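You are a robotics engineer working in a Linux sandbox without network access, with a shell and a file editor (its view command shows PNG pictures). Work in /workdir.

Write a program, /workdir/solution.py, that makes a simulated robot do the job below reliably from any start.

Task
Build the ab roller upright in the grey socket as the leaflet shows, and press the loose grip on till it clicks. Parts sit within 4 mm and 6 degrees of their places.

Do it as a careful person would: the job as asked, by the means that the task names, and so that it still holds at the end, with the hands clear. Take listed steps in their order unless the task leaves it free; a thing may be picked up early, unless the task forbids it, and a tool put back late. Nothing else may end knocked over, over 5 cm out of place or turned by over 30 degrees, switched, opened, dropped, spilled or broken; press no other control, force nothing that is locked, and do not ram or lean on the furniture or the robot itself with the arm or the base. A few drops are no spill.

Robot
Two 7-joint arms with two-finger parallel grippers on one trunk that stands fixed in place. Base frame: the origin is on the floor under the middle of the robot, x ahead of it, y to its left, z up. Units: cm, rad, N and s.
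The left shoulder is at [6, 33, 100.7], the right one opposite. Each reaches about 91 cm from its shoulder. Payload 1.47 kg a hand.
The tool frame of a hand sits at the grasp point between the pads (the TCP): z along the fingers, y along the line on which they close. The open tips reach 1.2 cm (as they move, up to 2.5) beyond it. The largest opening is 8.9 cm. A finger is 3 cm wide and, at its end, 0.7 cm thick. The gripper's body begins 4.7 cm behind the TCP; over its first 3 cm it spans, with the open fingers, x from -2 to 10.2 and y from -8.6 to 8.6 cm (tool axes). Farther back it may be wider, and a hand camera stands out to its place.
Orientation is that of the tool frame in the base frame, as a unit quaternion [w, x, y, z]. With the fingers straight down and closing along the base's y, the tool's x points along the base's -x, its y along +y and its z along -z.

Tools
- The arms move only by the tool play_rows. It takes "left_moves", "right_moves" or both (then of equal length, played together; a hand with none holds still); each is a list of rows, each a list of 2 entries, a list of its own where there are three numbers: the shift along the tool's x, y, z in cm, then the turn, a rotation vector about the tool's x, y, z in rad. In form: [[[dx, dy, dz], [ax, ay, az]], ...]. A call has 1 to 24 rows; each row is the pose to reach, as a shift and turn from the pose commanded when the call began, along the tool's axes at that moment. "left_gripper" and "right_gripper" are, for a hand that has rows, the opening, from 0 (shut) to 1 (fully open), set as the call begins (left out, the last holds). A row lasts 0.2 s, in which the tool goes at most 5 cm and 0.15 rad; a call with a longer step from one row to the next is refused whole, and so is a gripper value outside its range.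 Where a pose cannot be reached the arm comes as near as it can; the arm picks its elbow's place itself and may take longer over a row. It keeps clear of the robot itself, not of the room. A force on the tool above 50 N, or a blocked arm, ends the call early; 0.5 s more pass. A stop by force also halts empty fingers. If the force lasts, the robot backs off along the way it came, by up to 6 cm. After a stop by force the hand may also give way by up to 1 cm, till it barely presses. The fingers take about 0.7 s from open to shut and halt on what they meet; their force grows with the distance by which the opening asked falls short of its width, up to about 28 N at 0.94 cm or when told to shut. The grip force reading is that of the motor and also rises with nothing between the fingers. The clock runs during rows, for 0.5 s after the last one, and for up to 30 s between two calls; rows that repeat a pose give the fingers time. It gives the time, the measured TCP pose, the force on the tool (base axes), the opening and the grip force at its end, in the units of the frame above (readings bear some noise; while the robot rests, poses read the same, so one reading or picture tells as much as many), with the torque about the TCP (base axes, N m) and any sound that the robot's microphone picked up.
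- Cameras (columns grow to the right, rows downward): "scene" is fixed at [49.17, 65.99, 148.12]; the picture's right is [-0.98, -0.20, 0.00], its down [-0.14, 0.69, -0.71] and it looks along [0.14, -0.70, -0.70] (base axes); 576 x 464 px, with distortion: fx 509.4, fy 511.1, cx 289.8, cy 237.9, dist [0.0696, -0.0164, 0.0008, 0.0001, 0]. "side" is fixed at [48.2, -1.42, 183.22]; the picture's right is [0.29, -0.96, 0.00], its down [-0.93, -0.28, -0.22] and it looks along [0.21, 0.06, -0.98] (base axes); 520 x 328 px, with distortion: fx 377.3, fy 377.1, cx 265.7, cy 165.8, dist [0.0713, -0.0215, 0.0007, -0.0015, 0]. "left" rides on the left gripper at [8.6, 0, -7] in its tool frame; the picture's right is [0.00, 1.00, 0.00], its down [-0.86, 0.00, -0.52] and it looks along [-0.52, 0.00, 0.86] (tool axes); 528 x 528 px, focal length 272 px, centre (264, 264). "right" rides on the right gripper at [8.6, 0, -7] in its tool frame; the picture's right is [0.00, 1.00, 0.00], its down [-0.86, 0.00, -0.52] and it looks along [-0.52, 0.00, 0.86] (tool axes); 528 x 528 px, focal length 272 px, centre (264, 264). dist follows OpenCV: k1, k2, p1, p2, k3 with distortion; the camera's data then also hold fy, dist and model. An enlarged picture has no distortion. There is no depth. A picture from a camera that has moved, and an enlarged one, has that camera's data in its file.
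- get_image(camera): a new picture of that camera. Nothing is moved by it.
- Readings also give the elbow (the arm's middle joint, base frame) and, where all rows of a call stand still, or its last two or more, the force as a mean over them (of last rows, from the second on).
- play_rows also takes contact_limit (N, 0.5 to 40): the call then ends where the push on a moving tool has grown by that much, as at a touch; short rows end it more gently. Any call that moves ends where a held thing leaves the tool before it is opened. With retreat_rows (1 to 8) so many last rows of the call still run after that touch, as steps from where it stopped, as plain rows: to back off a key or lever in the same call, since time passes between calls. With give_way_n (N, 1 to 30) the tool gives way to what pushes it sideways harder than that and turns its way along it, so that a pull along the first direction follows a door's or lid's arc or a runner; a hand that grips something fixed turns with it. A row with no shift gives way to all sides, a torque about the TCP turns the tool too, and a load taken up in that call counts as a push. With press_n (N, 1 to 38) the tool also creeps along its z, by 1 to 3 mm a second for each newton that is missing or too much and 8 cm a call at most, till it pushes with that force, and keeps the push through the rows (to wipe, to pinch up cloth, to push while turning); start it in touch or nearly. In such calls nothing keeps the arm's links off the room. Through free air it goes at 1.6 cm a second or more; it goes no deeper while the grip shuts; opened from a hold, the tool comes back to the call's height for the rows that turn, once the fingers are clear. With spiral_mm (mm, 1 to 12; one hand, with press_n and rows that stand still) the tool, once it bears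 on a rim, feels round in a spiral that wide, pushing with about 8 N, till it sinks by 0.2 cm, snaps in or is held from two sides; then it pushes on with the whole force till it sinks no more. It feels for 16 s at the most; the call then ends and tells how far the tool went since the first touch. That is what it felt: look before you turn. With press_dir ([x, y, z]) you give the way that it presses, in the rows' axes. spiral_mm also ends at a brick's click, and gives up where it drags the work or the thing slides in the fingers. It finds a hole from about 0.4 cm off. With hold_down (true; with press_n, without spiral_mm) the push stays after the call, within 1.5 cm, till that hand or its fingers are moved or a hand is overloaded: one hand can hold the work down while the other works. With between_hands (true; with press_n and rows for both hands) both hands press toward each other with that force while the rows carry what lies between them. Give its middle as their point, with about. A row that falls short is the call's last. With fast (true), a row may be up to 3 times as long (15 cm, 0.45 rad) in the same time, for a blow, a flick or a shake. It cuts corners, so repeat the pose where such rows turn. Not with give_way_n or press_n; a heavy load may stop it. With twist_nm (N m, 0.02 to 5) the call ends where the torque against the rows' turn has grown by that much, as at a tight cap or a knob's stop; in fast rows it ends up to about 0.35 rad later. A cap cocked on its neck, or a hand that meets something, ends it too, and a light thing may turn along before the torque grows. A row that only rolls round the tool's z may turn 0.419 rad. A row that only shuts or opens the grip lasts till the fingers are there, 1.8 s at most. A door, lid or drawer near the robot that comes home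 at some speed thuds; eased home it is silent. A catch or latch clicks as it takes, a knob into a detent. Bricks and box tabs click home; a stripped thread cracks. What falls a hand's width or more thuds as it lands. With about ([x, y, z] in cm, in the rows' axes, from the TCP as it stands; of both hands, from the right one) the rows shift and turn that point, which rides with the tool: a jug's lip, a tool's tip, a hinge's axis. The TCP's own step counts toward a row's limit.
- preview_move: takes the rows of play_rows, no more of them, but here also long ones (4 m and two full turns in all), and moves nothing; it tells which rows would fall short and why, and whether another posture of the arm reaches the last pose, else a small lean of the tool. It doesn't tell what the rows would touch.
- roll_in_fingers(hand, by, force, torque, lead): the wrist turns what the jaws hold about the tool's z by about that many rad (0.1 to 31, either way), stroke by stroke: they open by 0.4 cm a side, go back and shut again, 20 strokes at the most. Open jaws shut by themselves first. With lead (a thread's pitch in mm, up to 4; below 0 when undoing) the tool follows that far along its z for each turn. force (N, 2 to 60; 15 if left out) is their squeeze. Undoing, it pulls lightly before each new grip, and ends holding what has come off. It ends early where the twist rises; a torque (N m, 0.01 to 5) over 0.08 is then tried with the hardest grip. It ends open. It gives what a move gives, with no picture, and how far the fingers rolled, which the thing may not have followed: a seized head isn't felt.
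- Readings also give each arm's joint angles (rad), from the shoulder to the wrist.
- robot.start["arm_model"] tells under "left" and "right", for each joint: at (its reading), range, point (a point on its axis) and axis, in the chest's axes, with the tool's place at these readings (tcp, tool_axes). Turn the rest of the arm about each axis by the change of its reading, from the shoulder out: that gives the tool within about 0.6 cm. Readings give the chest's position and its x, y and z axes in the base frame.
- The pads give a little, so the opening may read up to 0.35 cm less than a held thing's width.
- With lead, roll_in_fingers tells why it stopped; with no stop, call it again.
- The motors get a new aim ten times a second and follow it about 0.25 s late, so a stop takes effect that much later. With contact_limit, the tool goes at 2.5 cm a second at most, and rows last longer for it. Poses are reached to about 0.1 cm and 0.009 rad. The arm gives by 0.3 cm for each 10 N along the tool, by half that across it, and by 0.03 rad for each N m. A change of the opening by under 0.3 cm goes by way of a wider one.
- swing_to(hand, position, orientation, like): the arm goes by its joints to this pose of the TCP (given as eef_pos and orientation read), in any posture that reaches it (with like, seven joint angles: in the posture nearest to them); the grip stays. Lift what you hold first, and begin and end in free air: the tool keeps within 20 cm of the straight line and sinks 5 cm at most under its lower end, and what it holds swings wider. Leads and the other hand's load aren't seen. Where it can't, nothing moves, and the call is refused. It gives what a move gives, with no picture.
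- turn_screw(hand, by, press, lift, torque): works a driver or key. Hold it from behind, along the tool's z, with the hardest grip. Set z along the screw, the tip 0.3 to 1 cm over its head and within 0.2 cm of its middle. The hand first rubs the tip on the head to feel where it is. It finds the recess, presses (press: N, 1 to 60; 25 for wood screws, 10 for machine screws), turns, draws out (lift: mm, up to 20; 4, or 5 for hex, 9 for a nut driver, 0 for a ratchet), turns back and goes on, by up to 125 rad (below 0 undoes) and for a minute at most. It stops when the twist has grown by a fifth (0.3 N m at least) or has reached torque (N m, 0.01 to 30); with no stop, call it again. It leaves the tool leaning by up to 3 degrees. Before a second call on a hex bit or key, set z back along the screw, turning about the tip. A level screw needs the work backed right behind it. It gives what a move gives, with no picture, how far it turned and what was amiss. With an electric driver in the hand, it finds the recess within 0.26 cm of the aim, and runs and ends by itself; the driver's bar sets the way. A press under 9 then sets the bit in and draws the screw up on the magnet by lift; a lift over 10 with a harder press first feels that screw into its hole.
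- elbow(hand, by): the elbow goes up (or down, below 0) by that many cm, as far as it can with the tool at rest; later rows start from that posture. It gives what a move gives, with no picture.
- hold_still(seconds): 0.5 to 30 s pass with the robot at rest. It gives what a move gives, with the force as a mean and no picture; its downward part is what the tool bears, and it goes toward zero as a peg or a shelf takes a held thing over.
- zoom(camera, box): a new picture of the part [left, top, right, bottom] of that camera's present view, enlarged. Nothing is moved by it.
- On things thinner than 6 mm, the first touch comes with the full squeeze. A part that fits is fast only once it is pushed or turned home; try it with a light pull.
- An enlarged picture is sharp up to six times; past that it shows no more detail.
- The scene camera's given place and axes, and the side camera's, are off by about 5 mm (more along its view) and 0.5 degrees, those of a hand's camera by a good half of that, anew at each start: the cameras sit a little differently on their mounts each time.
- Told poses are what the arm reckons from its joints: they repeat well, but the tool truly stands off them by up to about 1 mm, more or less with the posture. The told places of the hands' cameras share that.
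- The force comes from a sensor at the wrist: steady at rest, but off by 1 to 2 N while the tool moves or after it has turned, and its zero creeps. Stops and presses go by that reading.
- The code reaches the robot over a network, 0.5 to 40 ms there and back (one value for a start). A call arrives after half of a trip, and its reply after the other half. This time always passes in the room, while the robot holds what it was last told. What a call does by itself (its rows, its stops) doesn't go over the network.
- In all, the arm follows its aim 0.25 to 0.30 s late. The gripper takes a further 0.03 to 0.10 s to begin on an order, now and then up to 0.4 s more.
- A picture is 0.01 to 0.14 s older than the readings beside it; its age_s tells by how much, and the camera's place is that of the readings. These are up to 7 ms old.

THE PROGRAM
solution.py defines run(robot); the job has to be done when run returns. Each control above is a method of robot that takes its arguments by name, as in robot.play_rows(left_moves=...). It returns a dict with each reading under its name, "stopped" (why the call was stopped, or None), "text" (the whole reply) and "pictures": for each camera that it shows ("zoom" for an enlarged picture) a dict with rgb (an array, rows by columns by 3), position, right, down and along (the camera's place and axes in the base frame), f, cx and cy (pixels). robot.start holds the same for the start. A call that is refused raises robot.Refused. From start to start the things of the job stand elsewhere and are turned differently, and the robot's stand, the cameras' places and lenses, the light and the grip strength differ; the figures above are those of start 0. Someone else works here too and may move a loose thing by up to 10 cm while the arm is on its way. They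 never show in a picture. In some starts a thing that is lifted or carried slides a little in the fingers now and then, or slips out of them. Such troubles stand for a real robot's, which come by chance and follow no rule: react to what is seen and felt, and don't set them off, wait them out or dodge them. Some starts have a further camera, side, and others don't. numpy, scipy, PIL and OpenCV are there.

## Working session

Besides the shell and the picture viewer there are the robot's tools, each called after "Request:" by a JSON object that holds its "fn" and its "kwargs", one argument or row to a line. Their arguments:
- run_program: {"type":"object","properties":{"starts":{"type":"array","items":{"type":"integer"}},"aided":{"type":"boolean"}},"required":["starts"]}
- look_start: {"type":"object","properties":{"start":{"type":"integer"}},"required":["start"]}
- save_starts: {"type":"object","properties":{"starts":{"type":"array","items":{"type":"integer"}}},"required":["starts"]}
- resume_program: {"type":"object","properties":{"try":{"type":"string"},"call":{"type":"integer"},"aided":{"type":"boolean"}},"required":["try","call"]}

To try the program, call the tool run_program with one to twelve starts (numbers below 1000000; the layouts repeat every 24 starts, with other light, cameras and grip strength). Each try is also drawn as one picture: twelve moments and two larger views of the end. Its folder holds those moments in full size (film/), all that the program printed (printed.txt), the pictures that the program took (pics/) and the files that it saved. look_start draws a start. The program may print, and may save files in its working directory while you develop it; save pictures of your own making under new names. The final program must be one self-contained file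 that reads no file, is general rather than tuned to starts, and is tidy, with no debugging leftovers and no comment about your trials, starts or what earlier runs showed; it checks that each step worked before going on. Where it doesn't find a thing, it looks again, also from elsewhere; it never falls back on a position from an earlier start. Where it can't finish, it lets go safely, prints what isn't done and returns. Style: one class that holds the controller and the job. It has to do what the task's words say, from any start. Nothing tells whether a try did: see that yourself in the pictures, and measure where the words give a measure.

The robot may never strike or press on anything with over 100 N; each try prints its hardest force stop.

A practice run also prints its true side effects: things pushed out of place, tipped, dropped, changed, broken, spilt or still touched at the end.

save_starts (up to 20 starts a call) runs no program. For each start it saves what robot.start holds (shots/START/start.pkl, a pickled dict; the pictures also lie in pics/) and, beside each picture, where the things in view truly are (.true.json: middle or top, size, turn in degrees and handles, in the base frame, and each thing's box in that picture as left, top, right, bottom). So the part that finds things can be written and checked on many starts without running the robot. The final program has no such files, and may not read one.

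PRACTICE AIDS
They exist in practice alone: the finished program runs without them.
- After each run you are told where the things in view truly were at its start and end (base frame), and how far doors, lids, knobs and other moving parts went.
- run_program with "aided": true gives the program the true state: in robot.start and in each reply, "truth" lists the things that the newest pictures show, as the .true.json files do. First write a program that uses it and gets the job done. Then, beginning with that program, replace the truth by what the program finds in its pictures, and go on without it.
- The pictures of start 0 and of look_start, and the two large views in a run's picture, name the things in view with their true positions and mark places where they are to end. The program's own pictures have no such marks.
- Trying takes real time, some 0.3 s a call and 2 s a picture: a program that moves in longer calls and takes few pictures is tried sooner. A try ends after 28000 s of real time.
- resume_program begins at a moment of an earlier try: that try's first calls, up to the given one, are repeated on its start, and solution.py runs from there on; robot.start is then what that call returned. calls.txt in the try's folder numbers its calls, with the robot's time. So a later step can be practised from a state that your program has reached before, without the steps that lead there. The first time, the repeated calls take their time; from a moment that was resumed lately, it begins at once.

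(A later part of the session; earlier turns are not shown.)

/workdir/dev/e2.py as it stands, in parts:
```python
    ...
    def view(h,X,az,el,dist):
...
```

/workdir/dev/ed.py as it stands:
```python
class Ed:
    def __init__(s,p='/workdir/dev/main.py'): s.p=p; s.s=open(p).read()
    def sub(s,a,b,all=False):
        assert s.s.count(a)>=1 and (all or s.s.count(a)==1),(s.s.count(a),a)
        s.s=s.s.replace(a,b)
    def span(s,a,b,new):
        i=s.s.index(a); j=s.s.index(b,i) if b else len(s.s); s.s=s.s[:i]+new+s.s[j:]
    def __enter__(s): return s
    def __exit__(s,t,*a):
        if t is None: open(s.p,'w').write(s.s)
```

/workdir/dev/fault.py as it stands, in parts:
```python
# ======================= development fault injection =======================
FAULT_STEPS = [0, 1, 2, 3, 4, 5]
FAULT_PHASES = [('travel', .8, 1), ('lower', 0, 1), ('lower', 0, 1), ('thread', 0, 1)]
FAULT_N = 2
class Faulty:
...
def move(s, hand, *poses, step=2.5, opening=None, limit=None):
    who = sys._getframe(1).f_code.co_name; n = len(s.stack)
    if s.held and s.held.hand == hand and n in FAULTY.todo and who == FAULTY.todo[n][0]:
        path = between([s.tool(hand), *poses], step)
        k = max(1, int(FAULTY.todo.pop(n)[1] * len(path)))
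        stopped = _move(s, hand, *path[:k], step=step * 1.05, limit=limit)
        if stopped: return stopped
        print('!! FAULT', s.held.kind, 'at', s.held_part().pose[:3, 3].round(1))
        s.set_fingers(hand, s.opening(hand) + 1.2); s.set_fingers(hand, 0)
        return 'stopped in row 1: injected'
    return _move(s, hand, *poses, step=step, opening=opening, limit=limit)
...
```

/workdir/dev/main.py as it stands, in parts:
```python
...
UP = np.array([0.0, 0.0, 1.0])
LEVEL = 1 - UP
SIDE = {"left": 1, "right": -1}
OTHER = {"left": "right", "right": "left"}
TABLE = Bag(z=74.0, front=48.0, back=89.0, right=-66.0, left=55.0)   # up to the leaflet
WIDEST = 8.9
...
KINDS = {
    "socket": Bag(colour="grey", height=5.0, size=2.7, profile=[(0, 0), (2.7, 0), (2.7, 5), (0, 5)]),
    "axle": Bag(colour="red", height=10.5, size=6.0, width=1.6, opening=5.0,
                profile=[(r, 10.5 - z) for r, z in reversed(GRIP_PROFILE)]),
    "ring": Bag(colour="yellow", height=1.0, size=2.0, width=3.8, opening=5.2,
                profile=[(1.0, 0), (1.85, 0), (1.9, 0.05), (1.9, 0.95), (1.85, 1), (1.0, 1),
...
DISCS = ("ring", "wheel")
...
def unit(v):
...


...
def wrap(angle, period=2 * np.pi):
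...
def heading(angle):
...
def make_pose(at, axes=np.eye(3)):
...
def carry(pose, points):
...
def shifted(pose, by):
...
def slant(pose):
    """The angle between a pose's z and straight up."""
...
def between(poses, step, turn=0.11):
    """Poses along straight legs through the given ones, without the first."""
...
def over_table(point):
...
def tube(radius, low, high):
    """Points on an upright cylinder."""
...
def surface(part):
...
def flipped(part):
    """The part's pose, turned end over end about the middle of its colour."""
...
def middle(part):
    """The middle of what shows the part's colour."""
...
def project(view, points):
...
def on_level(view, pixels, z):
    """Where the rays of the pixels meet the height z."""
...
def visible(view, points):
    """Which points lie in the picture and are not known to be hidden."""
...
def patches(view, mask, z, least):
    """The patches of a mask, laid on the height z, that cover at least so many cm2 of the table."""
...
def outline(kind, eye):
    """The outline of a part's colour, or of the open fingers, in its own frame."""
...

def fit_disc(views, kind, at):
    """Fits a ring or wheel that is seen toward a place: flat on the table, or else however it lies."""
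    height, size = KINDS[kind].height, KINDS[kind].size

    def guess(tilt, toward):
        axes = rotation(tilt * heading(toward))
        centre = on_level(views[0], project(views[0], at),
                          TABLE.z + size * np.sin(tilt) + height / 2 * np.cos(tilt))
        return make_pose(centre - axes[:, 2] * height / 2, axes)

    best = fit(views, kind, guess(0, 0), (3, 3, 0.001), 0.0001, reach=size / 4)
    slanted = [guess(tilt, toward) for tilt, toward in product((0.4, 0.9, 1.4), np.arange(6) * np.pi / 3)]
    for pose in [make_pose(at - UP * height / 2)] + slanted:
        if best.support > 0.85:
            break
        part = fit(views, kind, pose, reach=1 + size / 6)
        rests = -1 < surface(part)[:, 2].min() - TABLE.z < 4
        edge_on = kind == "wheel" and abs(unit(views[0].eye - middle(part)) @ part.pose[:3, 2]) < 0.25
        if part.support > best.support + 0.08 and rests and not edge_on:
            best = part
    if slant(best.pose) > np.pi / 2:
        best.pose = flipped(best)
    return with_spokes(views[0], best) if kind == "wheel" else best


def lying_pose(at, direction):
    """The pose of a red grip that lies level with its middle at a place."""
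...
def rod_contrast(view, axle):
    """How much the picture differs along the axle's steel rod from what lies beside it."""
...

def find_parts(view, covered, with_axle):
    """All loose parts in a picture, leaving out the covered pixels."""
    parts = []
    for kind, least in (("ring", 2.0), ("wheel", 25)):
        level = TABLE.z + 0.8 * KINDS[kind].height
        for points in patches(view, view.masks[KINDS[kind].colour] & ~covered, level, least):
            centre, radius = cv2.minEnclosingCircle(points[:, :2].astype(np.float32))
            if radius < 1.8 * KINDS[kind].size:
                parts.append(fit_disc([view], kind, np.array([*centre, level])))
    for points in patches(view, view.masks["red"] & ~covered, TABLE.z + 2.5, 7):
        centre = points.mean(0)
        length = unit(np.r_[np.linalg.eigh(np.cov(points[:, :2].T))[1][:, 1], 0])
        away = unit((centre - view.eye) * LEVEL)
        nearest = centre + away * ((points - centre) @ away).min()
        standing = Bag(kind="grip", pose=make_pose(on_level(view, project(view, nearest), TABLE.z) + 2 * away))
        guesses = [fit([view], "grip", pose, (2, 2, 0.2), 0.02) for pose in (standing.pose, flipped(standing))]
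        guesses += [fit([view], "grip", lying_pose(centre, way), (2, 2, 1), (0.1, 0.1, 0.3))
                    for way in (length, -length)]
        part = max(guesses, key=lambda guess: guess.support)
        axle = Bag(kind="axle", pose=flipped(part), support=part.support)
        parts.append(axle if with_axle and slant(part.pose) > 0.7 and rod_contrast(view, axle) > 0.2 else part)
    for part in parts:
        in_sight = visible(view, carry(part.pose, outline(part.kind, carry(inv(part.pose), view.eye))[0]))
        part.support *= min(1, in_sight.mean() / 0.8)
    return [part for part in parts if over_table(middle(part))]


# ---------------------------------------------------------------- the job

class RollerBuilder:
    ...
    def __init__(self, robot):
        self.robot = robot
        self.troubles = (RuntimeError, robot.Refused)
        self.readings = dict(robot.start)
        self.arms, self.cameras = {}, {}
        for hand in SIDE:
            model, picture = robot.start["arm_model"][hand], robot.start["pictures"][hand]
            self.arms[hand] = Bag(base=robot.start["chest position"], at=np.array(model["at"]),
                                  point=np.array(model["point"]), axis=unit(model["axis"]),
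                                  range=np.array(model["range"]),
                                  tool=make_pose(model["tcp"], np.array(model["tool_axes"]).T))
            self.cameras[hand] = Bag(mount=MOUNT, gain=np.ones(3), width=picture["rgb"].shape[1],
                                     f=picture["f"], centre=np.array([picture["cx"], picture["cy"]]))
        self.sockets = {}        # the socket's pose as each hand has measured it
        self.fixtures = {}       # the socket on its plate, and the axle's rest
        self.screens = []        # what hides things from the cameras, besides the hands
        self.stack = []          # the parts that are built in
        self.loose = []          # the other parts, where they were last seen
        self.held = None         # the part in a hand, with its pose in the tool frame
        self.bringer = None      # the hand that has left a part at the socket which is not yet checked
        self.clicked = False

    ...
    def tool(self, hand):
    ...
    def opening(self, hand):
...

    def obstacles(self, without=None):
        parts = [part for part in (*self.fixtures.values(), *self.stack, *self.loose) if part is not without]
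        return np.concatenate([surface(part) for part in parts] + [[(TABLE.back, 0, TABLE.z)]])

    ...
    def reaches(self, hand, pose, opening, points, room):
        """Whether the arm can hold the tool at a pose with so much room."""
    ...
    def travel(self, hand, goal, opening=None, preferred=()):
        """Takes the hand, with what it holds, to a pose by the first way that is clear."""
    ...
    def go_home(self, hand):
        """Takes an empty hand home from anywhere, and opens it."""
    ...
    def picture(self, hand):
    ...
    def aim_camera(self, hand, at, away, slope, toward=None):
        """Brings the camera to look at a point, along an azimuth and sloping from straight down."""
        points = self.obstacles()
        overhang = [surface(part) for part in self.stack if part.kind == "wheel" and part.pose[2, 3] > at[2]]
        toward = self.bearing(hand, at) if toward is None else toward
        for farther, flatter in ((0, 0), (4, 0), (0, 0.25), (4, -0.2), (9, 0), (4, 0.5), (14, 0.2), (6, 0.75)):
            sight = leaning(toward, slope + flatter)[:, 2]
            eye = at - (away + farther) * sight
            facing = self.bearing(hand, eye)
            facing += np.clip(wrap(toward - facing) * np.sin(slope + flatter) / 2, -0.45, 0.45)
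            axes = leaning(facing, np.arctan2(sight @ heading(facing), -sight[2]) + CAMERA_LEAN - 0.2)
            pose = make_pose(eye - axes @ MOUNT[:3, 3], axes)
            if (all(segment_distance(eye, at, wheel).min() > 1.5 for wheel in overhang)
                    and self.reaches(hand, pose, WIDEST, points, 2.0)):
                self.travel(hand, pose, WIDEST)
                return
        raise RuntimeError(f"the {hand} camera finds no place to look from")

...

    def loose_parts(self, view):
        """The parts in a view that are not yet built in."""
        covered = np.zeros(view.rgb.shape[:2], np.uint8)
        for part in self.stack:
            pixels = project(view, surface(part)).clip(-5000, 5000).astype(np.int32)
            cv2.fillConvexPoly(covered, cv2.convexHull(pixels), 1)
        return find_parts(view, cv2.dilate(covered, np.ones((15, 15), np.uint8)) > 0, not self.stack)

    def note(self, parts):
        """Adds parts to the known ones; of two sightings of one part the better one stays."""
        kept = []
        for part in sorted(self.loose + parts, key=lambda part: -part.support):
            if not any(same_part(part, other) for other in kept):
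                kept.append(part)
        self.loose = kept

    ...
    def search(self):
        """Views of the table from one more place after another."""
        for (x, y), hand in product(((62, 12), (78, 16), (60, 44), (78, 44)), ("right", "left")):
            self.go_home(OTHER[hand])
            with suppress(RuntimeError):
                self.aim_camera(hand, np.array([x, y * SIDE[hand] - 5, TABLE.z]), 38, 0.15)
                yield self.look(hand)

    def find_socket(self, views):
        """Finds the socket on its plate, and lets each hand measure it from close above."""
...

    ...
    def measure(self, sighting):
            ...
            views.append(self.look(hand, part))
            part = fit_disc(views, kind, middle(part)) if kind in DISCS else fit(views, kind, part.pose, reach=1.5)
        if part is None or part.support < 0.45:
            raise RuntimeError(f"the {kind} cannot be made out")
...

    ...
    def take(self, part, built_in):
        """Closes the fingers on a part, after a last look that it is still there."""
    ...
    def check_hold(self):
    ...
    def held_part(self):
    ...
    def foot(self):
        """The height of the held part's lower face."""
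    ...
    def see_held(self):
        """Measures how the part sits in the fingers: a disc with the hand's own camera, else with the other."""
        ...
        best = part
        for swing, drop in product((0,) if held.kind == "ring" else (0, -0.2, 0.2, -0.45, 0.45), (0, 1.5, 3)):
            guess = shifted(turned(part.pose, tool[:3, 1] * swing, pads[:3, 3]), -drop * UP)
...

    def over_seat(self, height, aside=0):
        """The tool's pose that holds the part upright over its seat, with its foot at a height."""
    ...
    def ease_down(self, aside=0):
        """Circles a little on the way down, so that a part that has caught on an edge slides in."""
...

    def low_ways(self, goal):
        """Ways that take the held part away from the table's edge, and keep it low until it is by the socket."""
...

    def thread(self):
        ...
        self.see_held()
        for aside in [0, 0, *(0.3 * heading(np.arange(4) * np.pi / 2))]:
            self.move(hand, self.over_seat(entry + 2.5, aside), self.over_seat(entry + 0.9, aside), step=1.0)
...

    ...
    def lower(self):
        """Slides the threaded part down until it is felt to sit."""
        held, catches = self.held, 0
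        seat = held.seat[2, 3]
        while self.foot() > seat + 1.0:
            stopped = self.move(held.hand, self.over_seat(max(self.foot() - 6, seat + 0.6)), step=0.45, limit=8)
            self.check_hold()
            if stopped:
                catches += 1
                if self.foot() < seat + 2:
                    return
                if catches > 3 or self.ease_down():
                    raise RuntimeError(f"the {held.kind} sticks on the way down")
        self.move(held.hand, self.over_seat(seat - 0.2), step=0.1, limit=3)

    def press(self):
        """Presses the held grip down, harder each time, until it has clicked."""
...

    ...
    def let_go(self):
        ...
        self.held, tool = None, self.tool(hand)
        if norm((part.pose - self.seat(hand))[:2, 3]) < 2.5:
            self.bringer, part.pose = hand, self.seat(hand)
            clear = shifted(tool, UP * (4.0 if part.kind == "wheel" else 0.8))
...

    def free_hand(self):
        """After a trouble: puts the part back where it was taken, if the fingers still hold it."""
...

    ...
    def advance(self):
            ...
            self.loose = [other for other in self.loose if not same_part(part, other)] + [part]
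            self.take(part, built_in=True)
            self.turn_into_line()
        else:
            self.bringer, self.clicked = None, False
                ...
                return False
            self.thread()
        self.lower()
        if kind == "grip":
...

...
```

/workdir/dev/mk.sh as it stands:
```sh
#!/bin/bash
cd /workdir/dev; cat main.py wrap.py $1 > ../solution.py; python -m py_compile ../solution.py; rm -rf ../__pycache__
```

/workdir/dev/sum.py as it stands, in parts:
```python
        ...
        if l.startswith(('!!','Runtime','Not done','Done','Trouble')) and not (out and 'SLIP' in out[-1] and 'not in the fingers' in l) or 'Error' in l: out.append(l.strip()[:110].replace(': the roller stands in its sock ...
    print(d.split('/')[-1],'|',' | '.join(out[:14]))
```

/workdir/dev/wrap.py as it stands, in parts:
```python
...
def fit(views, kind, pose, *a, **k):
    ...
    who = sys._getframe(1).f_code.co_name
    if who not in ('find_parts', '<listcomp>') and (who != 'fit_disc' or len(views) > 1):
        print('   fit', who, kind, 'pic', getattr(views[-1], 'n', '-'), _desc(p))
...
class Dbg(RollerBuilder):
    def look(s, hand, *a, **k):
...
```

View /workdir/runs/015_start34/film.png

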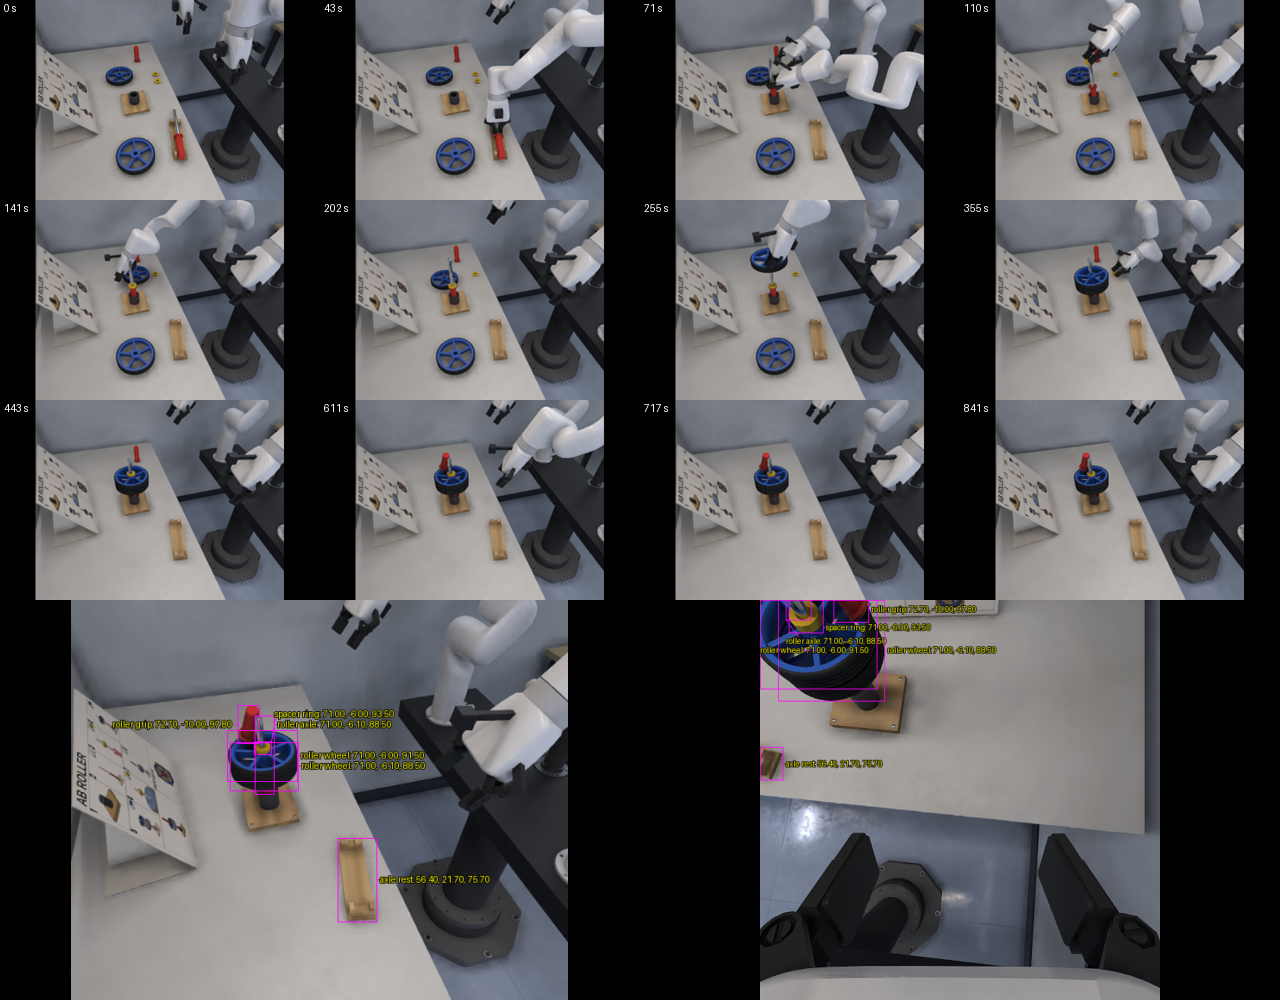

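```bash
cd /workdir && PYTHONPATH=dev python -B - <<'EOF'
from ed import Ed
with Ed() as e:
    # parts on any floor
    e.sub('''def fit_disc(views, kind, at):
    """Fits a ring or wheel that is seen toward a place: flat on the table, or else however it lies."""''',
'''def fit_disc(views, kind, at, floor):
    """Fits a ring or wheel that is seen toward a place: flat at the floor's height, or else however it lies."""''')
    e.sub('''        centre = on_level(views[0], project(views[0], at),
                          TABLE.z + size * np.sin(tilt) + height / 2 * np.cos(tilt))
''','''        level = floor + size * np.sin(tilt) + height / 2 * np.cos(tilt)
        centre = on_level(views[0], project(views[0], at), level)
''')
    e.sub("surface(part)[:, 2].min() - TABLE.z < 4","surface(part)[:, 2].min() - floor < 4")
    e.span('def find_parts(view, covered, with_axle):','# ---------------------------------------------------------------- the job','''def fit_red(view, points, floor):
    """Fits a grip, standing on either end or lying either way round, to a red patch."""
    centre = points.mean(0)
    length = unit(np.r_[np.linalg.eigh(np.cov(points[:, :2].T))[1][:, 1], 0])
    away = unit((centre - view.eye) * LEVEL)
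    nearest = centre + away * ((points - centre) @ away).min()
    standing = Bag(kind="grip", pose=make_pose(on_level(view, project(view, nearest), floor) + 2 * away))
    guesses = [fit([view], "grip", pose, (2, 2, 0.2), 0.02) for pose in (standing.pose, flipped(standing))]
    guesses += [fit([view], "grip", lying_pose(centre, way), (2, 2, 1), (0.1, 0.1, 0.3))
                for way in (length, -length)]
    return max(guesses, key=lambda guess: guess.support)


def find_parts(view, region, floor, with_axle):
    """All parts that lie at about the floor's height in a region of a picture."""
    parts = []
    for kind, least in (("ring", 2.0), ("wheel", 25)):
        level = floor + 0.8 * KINDS[kind].height
        for points in patches(view, view.masks[KINDS[kind].colour] & region, level, least):
            centre, radius = cv2.minEnclosingCircle(points[:, :2].astype(np.float32))
            if radius < 1.8 * KINDS[kind].size:
                parts.append(fit_disc([view], kind, np.array([*centre, level]), floor))
    for points in patches(view, view.masks["red"] & region, floor + 2.5, 7):
        grip = fit_red(view, points, floor)
        axle = Bag(kind="axle", pose=flipped(grip), support=grip.support)
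        parts.append(axle if with_axle and slant(grip.pose) > 0.7 and rod_contrast(view, axle) > 0.2 else grip)
    for part in parts:
        edge = carry(part.pose, outline(part.kind, carry(inv(part.pose), view.eye))[0])
        part.support *= min(1, visible(view, edge).sum() / (0.8 * len(edge) + 1))
        part.floor = floor
    return [part for part in parts if over_table(middle(part))]


def silhouette(view, clouds):
    """The region of a picture that the clouds of points take up, with a margin."""
    region = np.zeros(view.rgb.shape[:2], np.uint8)
    for points in clouds:
        pixels = project(view, points).clip(-5000, 5000).astype(np.int32)
        cv2.fillConvexPoly(region, cv2.convexHull(pixels), 1)
    return cv2.dilate(region, np.ones((15, 15), np.uint8)) > 0


''')
    e.span('    def loose_parts(self, view):','    def note(self, parts):','''    def loose_parts(self, view):
        """The parts in a view that are not yet built in: on the table, or fallen onto a built-in wheel."""
        parts = find_parts(view, ~silhouette(view, map(surface, self.stack)), TABLE.z, not self.stack)
        for wheel in self.built_wheels()[-1:]:
            above = silhouette(view, [carry(wheel.pose, tube(10, 3, 14))])
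            parts += [part for part in find_parts(view, above, wheel.pose[2, 3] + 2.8, False)
                      if part.support > 0.45 and 2 < norm((middle(part) - middle(wheel)) * LEVEL) < 9]
        return parts

''')
    e.sub('''    def obstacles(self, without=None):''','''    def built_wheels(self):
        return [part for part in self.stack if part.kind == "wheel"]

    def obstacles(self, without=None):''')
    e.sub('''[surface(part) for part in self.stack if part.kind == "wheel" and part.pose[2, 3] > at[2]]''','''[surface(wheel) for wheel in self.built_wheels() if wheel.pose[2, 3] > at[2]]''')
    e.span('''        """Views of the table from one more place after another."""''','    def find_socket','''        """Views of the table, and of the built-in wheels, from one more place after another."""
        aims = [(hand, np.array([x, y * SIDE[hand] - 5, TABLE.z]), 38, 0.15)
                for (x, y), hand in product(((62, 12), (78, 16), (60, 44), (78, 44)), ("right", "left"))]
        aims[2:2] = [(hand, middle(wheel) + 4 * UP, 28, 0.6) for wheel in self.built_wheels()[-1:] for hand in SIDE]
        for hand, *aim in aims:
            self.go_home(OTHER[hand])
            with suppress(RuntimeError):
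                self.aim_camera(hand, *aim)
                yield self.look(hand)

''')
    e.sub('''            part = fit_disc(views, kind, middle(part)) if kind in DISCS else fit(views, kind, part.pose, reach=1.5)
''','''            if kind in DISCS:
                part = fit_disc(views, kind, middle(part), part.floor)
            else:
                part = fit(views, kind, part.pose, reach=1.5)
''')
    # carrying
    e.span('    def low_ways(self, goal):','        for aside in [0, 0,','''    def beside_socket(self):
        """The tool's pose that holds the part ready beside the socket: over bare table, far from its edge."""
        held, seat = self.held, self.held.seat[:3, 3]
        radius = 8 if held.kind == "wheel" else 2
        around = heading(SIDE[held.hand] * np.linspace(0.8, 2.6, 8))
        spots = (seat + (radius + (15 if self.built_wheels() else 10)) * around) * LEVEL
        others = np.concatenate([surface(part) for part in self.loose] + [[seat]])
        crowding = (radius + 4 - cKDTree(others * LEVEL).query(spots)[0]).clip(0)
        costs = norm(spots - middle(self.held_part()) * LEVEL, axis=1) + 6 * crowding
        costs += 1.5 * np.abs(spots[:, 0] - TABLE.middle)
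        for spot in spots[costs.argsort()]:
            pose = self.over_seat(self.entry(held.hand) + 3.5, spot - seat * LEVEL)
            if self.reaches(held.hand, pose, self.opening(held.hand), self.obstacles(), 2):
                return pose
        raise RuntimeError(f"the {held.hand} hand cannot bring the {held.kind} to the socket")

    def low_ways(self, goal):
        """Ways that take the held part away from the table's edge, and keep it low until it is under the goal."""
        start, centre = self.tool(self.held.hand), surface(self.held).mean(0)
        inward = np.array([max(TABLE.middle - carry(start, centre)[0], 0), 0, 0])
        across = (carry(goal, centre) - carry(start, centre)) * LEVEL
        return [[shifted(start, share * inward + rise * UP), shifted(start, across + rise * UP), goal]
                for rise, share in product((0, 3, 8), (0.7, 0))]

    def bring(self):
        """Carries the held part over the socket, after a look beside it at how the part sits."""
        held, ready = self.held, self.beside_socket()
        hand, entry = held.hand, self.entry(held.hand)
        self.travel(hand, ready, preferred=self.low_ways(ready))
        if held.kind not in DISCS:
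            self.aim_camera(OTHER[hand], np.r_[held.seat[:2, 3], entry + 4], 25, 0.95, 0.95 * SIDE[hand])
        self.see_held()
        self.bringer = hand
        self.travel(hand, self.over_seat(entry + 3.5))
        self.see_held()

    def thread(self):
        """Feels the held part onto the axle, or the axle into the socket."""
        held = self.held
        hand, entry = held.hand, self.entry(held.hand)
''')
    e.sub("front=48.0, back=89.0","front=48.0, middle=68.5, back=89.0")
    e.sub('''            self.thread()
        self.lower()''','''            self.bring()
            self.thread()
        self.lower()''')
    e.sub("else (0, -0.2, 0.2, -0.45, 0.45), (0, 1.5, 3)):","else (0, -0.2, 0.2, -0.45, 0.45), drops):")
    e.sub('''        best = part
        for swing, drop''','''        best, drops = part, np.arange(0, 4 if held.kind in DISCS else 10, 1.5)
        for swing, drop''')
    e.span('''        """Slides the threaded part down until it is felt to sit."""''','    def press(self):','''        """Slides the threaded part down until it is felt to sit."""
        held, catches = self.held, 0
        seat = held.seat[2, 3]
        while self.foot() > seat + 1.0:
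            stopped = self.move(held.hand, self.over_seat(max(self.foot() - 6, seat + 0.6)), step=0.45, limit=8)
            self.check_hold()
            catches += bool(stopped)
            if stopped and (self.foot() < seat + 2 or catches > 3 or self.ease_down()):
                return
        self.move(held.hand, self.over_seat(seat - 0.2), step=0.1, limit=3)

''')
    e.span('''        if norm((part.pose - self.seat(hand))[:2, 3]) < 2.5:
            self.bringer''','    def free_hand(self):','''        if surface(part)[:, 2].min() < TABLE.z + 3:
            self.loose.append(part)
        if self.bringer:
            self.loose.append(Bag(kind=part.kind, pose=self.seat(hand), support=0.0))
        if norm((part.pose - self.seat(hand))[:2, 3]) < 2.5:
            clear = shifted(tool, UP * (4.0 if part.kind == "wheel" else 0.8))
            self.move(hand, clear, shifted(clear, 2 * UP - 7 * unit(tool[:3, 2] * LEVEL)), step=1.0)
        else:
            self.move(hand, shifted(tool, 6 * UP), step=1.0)

''')
    e.sub('''            self.take(part, built_in=True)
''','''            self.take(part, built_in=True)
            self.bringer = self.held.hand
''')
    e.sub("# the hand that has left a part at the socket which is not yet checked","# the hand that may have left a part at the socket, not yet checked")
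with Ed('dev/fault.py') as e:
    e.sub("FAULT_PHASES = [('travel', .8, 1), ('lower', 0, 1), ('lower', 0, 1), ('thread', 0, 1)]","FAULT_PHASES = [('cross', .55, .95)]")
    e.sub("n = len(s.stack)\n","n = len(s.stack)\n    if who == 'travel' and s.bringer: who = 'cross'\n")
    e.sub("FAULT_STEPS = [0, 1, 2, 3, 4, 5]","FAULT_STEPS = [1, 4, 5]")
    e.sub("FAULT_N = 2","FAULT_N = 3")
    e.sub("path = between([s.tool(hand), *poses], step)","path = between([s.tool(hand), *poses], min(step, 1))")
with Ed('dev/wrap.py') as e:
    e.sub("('find_parts', '<listcomp>')","('find_parts', 'fit_red', '<listcomp>')")
EOF
dev/mk.sh fault.py
```

```text
(no output)
```

Request:
{"fn": "run_program", "kwargs": {
  "starts": [37,38,39,40,41,42],
  "aided": true
}}

```text
start 37: the program ran to its end; ended at 826 s after 503 calls; force stops 1, the hardest at 50 N; side effects: roller ring on the floor; picture: runs/016_start37/film.png
truly, at the start (base frame, cm): roller axle middle [57.0, 9.7, 77.5], turned -14.0 degrees; spacer ring middle [53.2, -20.4, 74.5], turned -69.0 degrees; roller wheel middle [76.2, 22.8, 75.5], turned -165.0 degrees; roller wheel middle [75.6, -24.2, 75.5], turned -47.0 degrees; spacer ring middle [58.5, -32.8, 74.5], turned -39.0 degrees; roller grip middle [70.4, -46.1, 79.2], turned -87.0 degrees; axle rest middle [57.6, 11.7, 75.7], turned -104.0 degrees
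truly, at the end (base frame, cm): roller axle middle [70.9, -6.0, 88.5], turned -29.0 degrees; spacer ring middle [97.6, 83.8, 1.9], turned -74.0 degrees; roller wheel middle [71.0, -6.1, 91.5], turned -161.0 degrees; roller wheel middle [71.0, -6.0, 88.5], turned -18.0 degrees; spacer ring middle [71.0, -6.0, 86.5], turned -140.0 degrees; roller grip middle [70.4, -46.1, 79.2], turned -87.0 degrees; axle rest middle [57.6, 11.7, 75.7], turned -104.0 degrees
                                                                                                                                                                                                                                                                                                                                                                                                                                                                                                                                                                                                                                                                                                                                                                                                                                                                                                                                                                                                                                                                                                                                                                                                                                                                                                                                                                                                                                                                                                                                                                                                                                                                                                                                                                                                                                                                                                                                                                                                               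                                                                                                                                                                                                                                                                                                                                                                                                                                                                                                                                                                                 end

start 38: the program ran to its end; ended at 457 s after 267 calls; force stops 0; side effects: none; picture: runs/016_start38/film.png
truly, at the start (base frame, cm): roller axle middle [57.1, 12.3, 77.5], turned -14.0 degrees; spacer ring middle [57.2, -10.6, 74.5], turned -32.0 degrees; roller wheel middle [74.9, 23.0, 75.5], turned -176.0 degrees; roller wheel middle [73.3, -25.4, 75.5], turned -60.0 degrees; spacer ring middle [57.1, -21.1, 74.5], turned -73.0 degrees; roller grip middle [67.8, -46.5, 79.2], turned -98.0 degrees; axle rest middle [57.6, 14.3, 75.7], turned -104.0 degrees
truly, at the end (base frame, cm): roller axle middle [71.0, -6.0, 88.5], turned -26.0 degrees; spacer ring middle [71.0, -6.0, 86.5], turned 99.0 degrees; roller wheel middle [71.0, -6.0, 91.5], turned -162.0 degrees; roller wheel middle [71.0, -6.0, 88.5], turned -20.0 degrees; spacer ring middle [71.1, -6.0, 93.5], turned -78.0 degrees; roller grip middle [71.0, -6.0, 99.3], turned 143.0 degrees; axle rest middle [57.6, 14.3, 75.7], turned -104.0 degrees
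                                                                                                                                                                                                                                                                                                                                                                                                                                                                                                                                                                                                                                                                                                                                                                                                                                                                                                                                                                                                                                                                                                                                                                                                                                                                                                                                                                                                                                                                                                                                                                                                                                                                                                                                                                                                                                                                                                                                                                                                                                                                                                                                                                                                                                                                                                                                                                                                                                                                                                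                                                                                                end

start 39: the program ran to its end; ended at 606 s after 385 calls; force stops 0; side effects: none; picture: runs/016_start39/film.png
truly, at the start (base frame, cm): roller axle middle [54.9, 19.4, 77.5], turned -1.0 degrees; spacer ring middle [53.2, -22.1, 74.5], turned -48.0 degrees; roller wheel middle [73.5, 13.3, 75.5], turned -173.0 degrees; roller wheel middle [74.2, -24.0, 75.5], turned -45.0 degrees; spacer ring middle [53.3, -31.5, 74.5], turned -38.0 degrees; roller grip middle [68.2, -40.7, 79.2], turned -55.0 degrees; axle rest middle [55.0, 21.4, 75.7], turned -91.0 degrees
truly, at the end (base frame, cm): roller axle middle [71.0, -6.0, 88.5], turned -27.0 degrees; spacer ring middle [54.8, -28.0, 74.5], turned -9.0 degrees; roller wheel middle [73.5, 13.3, 75.5], turned -173.0 degrees; roller wheel middle [74.2, -24.0, 75.5], turned -45.0 degrees; spacer ring middle [70.9, -6.0, 86.5], turned -51.0 degrees; roller grip middle [68.2, -40.7, 79.2], turned -55.0 degrees; axle rest middle [55.0, 21.4, 75.7], turned -91.0 degrees
                                                                                                                                                                                                                                                                                                                                                                                                                                                                                                                                                                                                                                                                                                                                                                                                                                                                                                                                                                                                                                                                                                                                                                                                                                                                          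                                                                                                                                                                                                                                                                                                                                                                                                                                                                                                                                                                                                                                                                                                                                                                                                                                                                                                                                                                                                                                                                                                                                                                                                                                                                                                                      end

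start 40: the program ran to its end; ended at 498 s after 297 calls; force stops 0; side effects: none; picture: runs/016_start40/film.png
truly, at the start (base frame, cm): roller axle middle [55.4, 14.9, 77.5], turned 5.0 degrees; spacer ring middle [55.1, -14.5, 74.5], turned -24.0 degrees; roller wheel middle [72.0, 15.2, 75.5], turned -169.0 degrees; roller wheel middle [77.5, -25.1, 75.5], turned -19.0 degrees; spacer ring middle [61.7, -19.6, 74.5], turned -5.0 degrees; roller grip middle [55.7, -39.2, 79.2], turned -101.0 degrees; axle rest middle [55.3, 17.0, 75.7], turned -85.0 degrees
truly, at the end (base frame, cm): roller axle middle [71.0, -6.0, 88.5], turned -21.0 degrees; spacer ring middle [71.0, -6.0, 93.5], turned -50.0 degrees; roller wheel middle [71.0, -6.0, 91.5], turned -161.0 degrees; roller wheel middle [71.0, -6.0, 88.5], turned -18.0 degrees; spacer ring middle [71.0, -6.0, 86.5], turned 0.0 degrees; roller grip middle [71.0, -6.0, 99.3], turned -153.0 degrees; axle rest middle [55.3, 17.0, 75.7], turned -85.0 degrees
                                                                                                                                                                                                                                                                                                                                                                                                                                                                                                                                                                                                                                                                                                                                                                                                                                                                                                                                                                                                                                                                                                                                                                                                                                                                                                                                                                                   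                                                                                                                                                                                                                                                                                                                                                                                                                                                                                                                                                                                                                                                                                                                                                                                                                                                                                                                                                                                                                                                                                                                                                                                                             end

start 41: the program ran to its end; ended at 494 s after 274 calls; force stops 0; side effects: none; picture: runs/016_start41/film.png
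truly, at the start (base frame, cm): roller axle middle [57.3, 17.9, 77.5], turned 5.0 degrees; spacer ring middle [55.9, -23.1, 74.5], turned -34.0 degrees; roller wheel middle [73.2, 22.6, 75.5], turned -159.0 degrees; roller wheel middle [76.4, -30.0, 75.5], turned -29.0 degrees; spacer ring middle [53.0, -32.3, 74.5], turned -45.0 degrees; roller grip middle [60.4, -38.3, 79.2], turned -120.0 degrees; axle rest middle [57.2, 19.9, 75.7], turned -85.0 degrees
truly, at the end (base frame, cm): roller axle middle [71.0, -6.0, 88.5], turned -27.0 degrees; spacer ring middle [71.0, -6.0, 86.5], turned -38.0 degrees; roller wheel middle [71.0, -6.0, 91.5], turned -161.0 degrees; roller wheel middle [71.0, -5.9, 88.5], turned -16.0 degrees; spacer ring middle [71.0, -6.0, 93.5], turned 60.0 degrees; roller grip middle [71.0, -6.0, 99.3], turned 63.0 degrees; axle rest middle [57.1, 19.9, 75.7], turned -85.0 degrees
                                                                                                                                                                                                                                                                                                                                                                                                                                                                                                                                                                                                                                                                                                                                                                                                                                                                                                                                                                                                                                                                                                                                                                                                                                                                                                                                                                                                                                                                                                                               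                                                                                                                                                                                                                                                                                                                                                                                                                                                                                                                                                                                                                                                                                                                                                                                                                                                                                                                                                                                                                                                                 end

start 42: the program ran to its end; ended at 906 s after 459 calls; force stops 0; side effects: none; picture: runs/016_start42/film.png
truly, at the start (base frame, cm): roller axle middle [56.4, 22.3, 77.5], turned -9.0 degrees; spacer ring middle [53.5, -22.0, 74.5], turned -52.0 degrees; roller wheel middle [76.7, 25.6, 75.5], turned -163.0 degrees; roller wheel middle [73.7, -27.1, 75.5], turned -22.0 degrees; spacer ring middle [56.2, -29.8, 74.5], turned -40.0 degrees; roller grip middle [69.2, -44.7, 79.2], turned -116.0 degrees; axle rest middle [56.8, 24.3, 75.7], turned -99.0 degrees
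truly, at the end (base frame, cm): roller axle middle [71.0, -6.0, 88.5], turned -26.0 degrees; spacer ring middle [71.1, -6.1, 93.5], turned 178.0 degrees; roller wheel middle [71.0, -6.1, 91.5], turned -165.0 degrees; roller wheel middle [71.0, -6.0, 88.5], turned -18.0 degrees; spacer ring middle [71.0, -6.0, 86.5], turned -13.0 degrees; roller grip middle [67.6, -5.7, 94.0], turned -164.0 degrees; axle rest middle [56.7, 24.3, 75.7], turned -99.0 degrees
                                                                                                                                                                                                                                                                                                                                                                                                                                                                                                                                                                                                                                                                                                                                                                                                                                                                                                                                                                                                                                                                                                                                                                                                                                                                                                                                                                                                                                                                                                                                                                                                                                                                                                                                                                                                                                                                                                                                                                                                                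                                                                                                                                                                                                                                                                                                                                                                                                                                                                                                                                                                                end
```

```bash
cd /workdir && python - <<'EOF'
s=open('dev/sum.py').read()
s=s.replace("    print(d.split('/')[-1],'|',' | '.join(out[:14]))","""    o=[]
    for x in out:
        if 'not in the fingers' in x and o and ('FAULT' in o[-1] or 'heard' in o[-1]): continue
        if 'heard thud' in x: continue
        key=re.sub(r'#\\d+|row \\d+','',x)
        if sum(re.sub(r'#\\d+|row \\d+','',y)==key for y in o)<2: o.append(x)
    print(d.split('/')[-1],'|',' | '.join(x.replace('Trouble: the ','T:').replace(' hand): touch; the',')') for x in o[:20]))""")
open('dev/sum.py','w').write(s)
EOF
python dev/sum.py 016
```

```text
016_start37 | #38 axle thread STOP in row 12 (left) | !! FAULT ring at [ 70.2  -6.8 105. ] | #90 ring slid [ 0.4  0.1 -0.1] tilt 82 in travel<bring | #90 ring travel STOP in row 7 (right hand): the force on the tool pa | T:right hand did not arrive (stopped in row 7 (right hand): the force on the tool passed its limit  | T:right hand did not arrive (it fell short). | T:ring is not in the fingers. | T:right hand did not arrive (it fell short). | T:wheel is no longer where it was. | #186 wheel slid [-0.1  0.1  0.5] tilt 5 in travel<bring | Trouble: no loose ring is to be seen. | Trouble: no loose ring is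 to be seen. | Not done: ring, grip not built in.
016_start38 | !! FAULT ring at [ 66.7 -10.1 105. ] | #116 wheel slid [-0.1  0.   0.5] tilt 5 in travel<bring | !! FAULT ring at [ 69.4 -11.4 105. ] | !! FAULT grip at [ 69.3 -12.3 105. ] | Done
016_start39 | #38 axle thread STOP in row 9 (left) c | !! FAULT ring at [ 69.1  -8.  105.1] | !! measure the ring cannot be made out | !! measure the ring cannot be made out | Trouble: no loose ring is to be seen. | Trouble: no loose ring is to be seen. | Not done: ring, wheel, wheel, ring, grip not built in.
016_start40 | T:ring is no longer where it was. | !! FAULT ring at [ 69.7  -8.4 104.9] | #153 wheel SLIP at [71.06, 24.26, 96.46] | !! FAULT ring at [ 70.9 -10.9 105. ] | !! FAULT grip at [ 69.8 -10.5 105.1] | Done
016_start41 | #37 axle thread STOP in row 11 (left) | !! FAULT ring at [ 70.2  -8.7 105. ] | !! FAULT ring at [ 70.4  -7.9 105. ] | !! FAULT grip at [ 68.9 -13.8 105.2] | Done
016_start42 | !! FAULT ring at [ 69.   -9.5 105.1] | !! FAULT ring at [ 68.9 -13.6 105.2] | !! FAULT grip at [ 70.3  -8.8 105.1] | T:grip cannot be made out in the fingers. | #261 grip put_down STOP in row 23 (left) | T:grip cannot be made out in the fingers. | #285 grip put_down STOP in row 23 (left) | Not done: grip not built in.
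```

```bash
cd /workdir && grep -n -B8 -A36 "FAULT ring" runs/016_start39/printed.txt | cut -c1-200 | sed 's/ F \[.*\] w / w /'
```

```text
58-   fit take ring pic 57 [ 53.27 -22.14  74.5 ] z [-0.  -0.  57.3] yaw -0 sup 1.00 err [ 0.07 -0.04  0.  ] tilt 0 yaw -48.0
59-#58 97.8 take r [52.32, -22.4, 76.6] w 5.2 0.0   
60-#59 99.4 set_fingers<take r [52.34, -22.39, 76.65] w 3.8 27.6   
61-#60 101.1 take r [52.31, -22.33, 81.57] w 3.8 28.2 IN [-1.4 -0.   1.9] tilt 0  
62-#61 104.4 travel<bring r [61.75, -15.03, 87.17] w 3.8 27.8 IN [-1.4 -0.1  1.9] tilt 1  
63-#62 107.7 travel<bring r [61.72, -15.08, 107.84] w 3.8 28.0 IN [-1.3 -0.1  1.9] tilt 0  
64-   fit see_held ring pic 63 [ 62.62 -14.71 105.75] z [-0.27  0.04 57.3 ] yaw 10 sup 1.00 err [ 0.02 -0.11  0.15] tilt 0 yaw -38.0
65-#64 110.6 travel<bring r [68.21, -8.38, 107.69] w 3.8 28.1 IN [-1.4 -0.1  2. ] tilt 0  
66:!! FAULT ring at [ 69.1  -8.  105.1]
67-#65 112.2 set_fingers<travel<bring r [68.21, -8.39, 107.68] w 4.97 0.1 IN [-38.7  12.8  -1.2] tilt 16  EXTRA {'heard': 'thud, thud, thud'}
68-#66 113.9 set_fingers<travel<bring r [68.21, -8.39, 107.68] w 0.0 20.9 IN [-38.7  12.8  -1.2] tilt 16  
69-Trouble: the ring is not in the fingers.
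70-===== ring 1
71-#67 115.7 set_fingers<let_go<free_hand r [68.21, -8.39, 107.68] w 5.24 0.0 IN [-38.7  12.8  -1.2] tilt 16  
72-#68 117.6 let_go<free_hand r [68.13, -8.44, 113.71] w 5.24 0.1   
73-#69 120.5 travel<aim_camera<find_built_in r [58.81, -11.08, 90.5] w 8.88 0.0   
74-   fit find_built_in ring pic 70 [71.   -6.1  86.53] z [-0.   0.  57.3] yaw -90 sup 0.00 err [16.9  22.2  11.53] tilt 16 yaw -13.0
75-#71 122.1 travel<aim_camera<find_built_in r [61.71, -19.56, 92.34] w 8.88 0.1   
76-   fit find_built_in ring pic 72 [71.   -6.1  86.53] z [-0.   0.  57.3] yaw -90 sup 0.00 err [16.9  22.2  11.53] tilt 16 yaw -13.0
77-#73 124.3 travel<aim_camera<find_built_in r [52.79, -2.9, 94.3] w 8.88 0.0   
78-   fit find_built_in ring pic 74 [71.   -6.1  86.53] z [-0.   0.  57.3] yaw -90 sup 0.00 err [16.9  22.2  11.53] tilt 16 yaw -13.0
79-#75 127.4 travel<go_home<survey r [43.96, -28.92, 107.14] w 8.88 0.0   
80-#76 131.6 swing_home<go_home<survey r [44.01, -28.96, 106.98] w 8.88 0.0   
81-   survey grip [ 68.31 -40.82  79.07] 1.00; wheel [ 74.34 -24.09  75.5 ] 0.96; wheel [73.18 13.59 75.5 ] 0.95; ring [ 53.17 -31.68  73.98] 0.90
82-#79 134.4 travel<aim_camera<measure r [47.41, -31.9, 85.54] w 8.88 0.0   
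83-!! measure the ring cannot be made out
84-#81 136.7 travel<aim_camera<search r [52.41, -19.58, 101.29] w 8.88 0.0   
85-#83 139.2 travel<aim_camera<measure r [47.3, -31.86, 85.98] w 8.88 0.0   
86-!! measure the ring cannot be made out
87-#85 141.6 travel<go_home<search r [44.06, -29.0, 106.99] w 8.88 0.0   
88-#86 143.8 travel<aim_camera<search l [53.0, 11.16, 101.38] w 8.88 0.0   
89-#88 146.2 travel<go_home<measure l [44.13, 29.1, 106.88] w 8.88 0.2   
90-#89 148.4 travel<aim_camera<measure r [48.48, -28.45, 86.66] w 8.88 0.1   
91-!! measure the ring cannot be made out
92-#91 151.3 travel<aim_camera<search r [68.15, -22.52, 101.28] w 8.88 0.0   
93-#93 154.4 travel<aim_camera<measure r [46.93, -31.99, 85.02] w 8.88 0.2   
94-!! measure the ring cannot be made out
95-#95 156.8 travel<go_home<search r [44.11, -28.95, 107.08] w 8.88 0.1   
96-#96 159.6 travel<aim_camera<search l [68.48, 13.83, 101.4] w 8.83 0.0   
97-#98 162.5 travel<go_home<search l [43.94, 29.05, 106.91] w 8.88 0.1   
98-#99 164.7 travel<aim_camera<search r [50.52, -46.29, 101.32] w 8.88 0.0   
99-#101 167.1 travel<go_home<search r [43.93, -28.9, 106.96] w 8.88 0.1   
100-#102 168.9 travel<aim_camera<search l [50.1, 37.97, 101.31] w 8.88 0.1   
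101-#104 170.8 travel<go_home<search l [43.99, 28.92, 107.04] w 8.88 0.1   
102-#105 173.8 travel<aim_camera<search r [68.36, -46.84, 101.36] w 8.88 0.1   
```

```bash
cd /workdir && grep -n -A62 "FAULT ring" runs/016_start37/printed.txt | cut -c1-250 | sed 's/ M \[[^]]*\] w / w /' | tail -n 42
```

```text
86-   fit take ring pic 83 [ 58.47 -32.74  74.5 ] z [-0.  -0.  57.3] yaw -0 sup 1.00 err [-0.03  0.06 -0.  ] tilt 0 yaw -39.0
87-#84 140.1 take r [57.57, -32.79, 76.62] F [0.1, 0.2, 0.1] w 5.19 0.0   
88-#85 141.7 set_fingers<take r [57.51, -32.84, 76.62] F [0.2, 0.1, 0.0] w 3.71 28.0   
89-#86 143.4 take r [57.5, -32.73, 81.6] F [-0.2, 0.1, -0.3] w 3.71 27.9 IN [-1.3  0.1  1.9] tilt 0  
90-#87 147.1 travel<bring r [61.58, -14.74, 83.47] F [-0.3, 0.2, -0.6] w 3.71 28.3 IN [-1.2 -0.   1.9] tilt 0  
91-#88 151.1 travel<bring r [61.72, -15.05, 107.67] F [0.0, -0.1, -0.6] w 3.71 27.9 IN [-1.2  0.   2. ] tilt 0  
92-   fit see_held ring pic 89 [ 62.64 -14.67 105.54] z [-0.06  0.15 57.3 ] yaw 22 sup 1.00 err [-0.06  0.03 -0.06] tilt 0 yaw -18.0
93-#90 154.0 travel<bring r [70.18, -8.54, 103.97] F [6.5, -3.7, 16.3] w 3.67 28.0 IN [-0.8  0.1  1.9] tilt 82 STOP in row 7 (right hand): the force on the tool passed its limi EXTRA {'stops so far': '1, the hardest at 50 N'}
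94-Trouble: the right hand did not arrive (stopped in row 7 (right hand): the force on the tool passed its limit at 50 N (the readings are from after the stop); the commanded pose is now the measured one).
95-===== ring 1
96-#91 158.3 travel<put_down<free_hand r [57.01, -32.21, 102.41] F [-0.5, -0.2, -0.6] w 3.67 27.6 IN [-0.8  0.1  1.9] tilt 83  EXTRA {'stops so far': '1, the hardest at 50 N'}
97-#92 159.1 travel<put_down<free_hand r [57.02, -32.18, 102.42] F [-0.1, -0.1, 0.1] w 3.67 28.4 IN [-0.8  0.   1.9] tilt 83  EXTRA {'right hand out of reach, approached as far as the arm can': 'row 1 (row 1: joint 1, 3, 5, 7 at 
98-Trouble: the right hand did not arrive (it fell short).
99-===== ring 1
100-#93 160.5 travel<put_down<free_hand r [57.16, -32.57, 96.52] F [-0.5, 0.1, -0.1] w 0.0 22.3 IN [-15.7   3.9  16.2] tilt 2  EXTRA {'right hand out of reach, approached as far as the arm can': 'row 4 (row 4: joint 1, 3, 5, 7 a
101-Trouble: the ring is not in the fingers.
102-===== ring 1
103-#94 162.3 set_fingers<let_go<free_hand r [57.16, -32.58, 96.53] F [-0.2, 0.1, 0.0] w 5.19 0.1 IN [-15.9   3.8  16.2] tilt 0  EXTRA {'stops so far': '1, the hardest at 50 N'}
104-#95 164.3 let_go<free_hand r [57.14, -32.56, 102.58] F [0.0, 0.2, -0.2] w 5.19 0.1   EXTRA {'stops so far': '1, the hardest at 50 N'}
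105-#96 165.3 travel<aim_camera<find_built_in r [57.29, -30.17, 101.35] F [-0.2, 0.1, -0.2] w 8.89 0.1   EXTRA {'right hand out of reach, approached as far as the arm can': 'row 2 (row 2: joint 1, 3 at its end (1 is at the sho
106-Trouble: the right hand did not arrive (it fell short).
107-===== ring 1
108-#97 166.8 travel<aim_camera<find_built_in r [57.92, -22.55, 96.98] F [0.0, 0.2, -0.4] w 8.89 0.0   EXTRA {'right hand out of reach, approached as far as the arm can': 'row 4 (row 4: joint 1, 5, 7 at its end (1 is at the sh
109-Trouble: the right hand did not arrive (it fell short).
110-===== ring 1
111-#98 168.8 travel<aim_camera<find_built_in r [58.7, -11.13, 90.43] F [0.2, 0.3, -0.3] w 8.89 0.0   EXTRA {'stops so far': '1, the hardest at 50 N'}
112-   fit find_built_in ring pic 99 [70.94 -6.01 86.42] z [ 0.  -0.  57.3] yaw -90 sup 0.00 err [ 8.74 30.69 11.92] tilt 0 yaw -167.0
113-#100 170.4 travel<aim_camera<find_built_in r [61.76, -19.41, 92.19] F [0.1, -0.1, 0.0] w 8.89 0.1   EXTRA {'stops so far': '1, the hardest at 50 N'}
114-   fit find_built_in ring pic 101 [70.94 -6.01 86.42] z [ 0.  -0.  57.3] yaw -90 sup 0.00 err [ 8.74 30.69 11.92] tilt 0 yaw -167.0
115-#102 172.7 travel<aim_camera<find_built_in r [52.62, -2.82, 94.23] F [0.1, 0.2, 0.1] w 8.89 0.1   EXTRA {'stops so far': '1, the hardest at 50 N'}
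116-   fit find_built_in ring pic 103 [70.94 -6.01 86.42] z [ 0.  -0.  57.3] yaw -90 sup 0.00 err [ 8.74 30.69 11.92] tilt 0 yaw -167.0
117-#104 175.8 travel<go_home<survey r [43.95, -28.96, 106.96] F [0.1, -0.2, 0.1] w 8.89 0.1   EXTRA {'stops so far': '1, the hardest at 50 N'}
118-#105 177.8 swing_home<go_home<survey r [44.02, -29.02, 107.0] F [-0.1, 0.2, 0.1] w 8.89 0.1   EXTRA {'stops so far': '1, the hardest at 50 N'}
119-   survey ring [ 62.07 -36.58  74.5 ] 1.00; grip [ 70.39 -46.1   79.08] 1.00; wheel [76.3  22.63 75.5 ] 0.98; wheel [ 75.35 -24.11  75.5 ] 0.96
120-#108 180.7 travel<aim_camera<measure r [56.41, -36.17, 86.01] F [-0.1, 0.4, -0.3] w 8.89 0.0   EXTRA {'stops so far': '1, the hardest at 50 N'}
121-#110 182.6 travel<aim_camera<measure r [53.15, -36.06, 81.07] F [-0.1, 0.1, -0.1] w 8.89 0.0   EXTRA {'stops so far': '1, the hardest at 50 N'}
122-   fit fit_disc ring pic 111 [ 62.18 -36.61  74.5 ] z [ 0.   0.  57.3] yaw -0 sup 1.00 err [-0.02  0.09 -0.  ] tilt 0 yaw -167.0
123-   measured ring [ 62.18 -36.61  74.5 ] z [ 0.   0.  57.3] yaw -0 sup 1.00 err [-0.02  0.09 -0.  ] tilt 0 yaw -167.0
124-#112 184.3 travel<take r [61.23, -36.58, 78.93] F [0.2, 0.2, 0.1] w 5.19 0.2   EXTRA {'stops so far': '1, the hardest at 50 N'}
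125-   fit take ring pic 113 [ 62.22 -36.62  74.5 ] z [-0.   0.  57.3] yaw 0 sup 1.00 err [ 0.02  0.08 -0.  ] tilt 0 yaw -167.0
126-#114 186.2 take r [61.26, -36.56, 76.6] F [-0.2, 0.0, -0.1] w 5.19 0.0   EXTRA {'stops so far': '1, the hardest at 50 N'}
127-#115 187.7 set_fingers<take r [61.26, -36.55, 76.6] F [-0.3, 0.3, -0.1] w 3.67 27.9   EXTRA {'stops so far': '1, the hardest at 50 N'}
```

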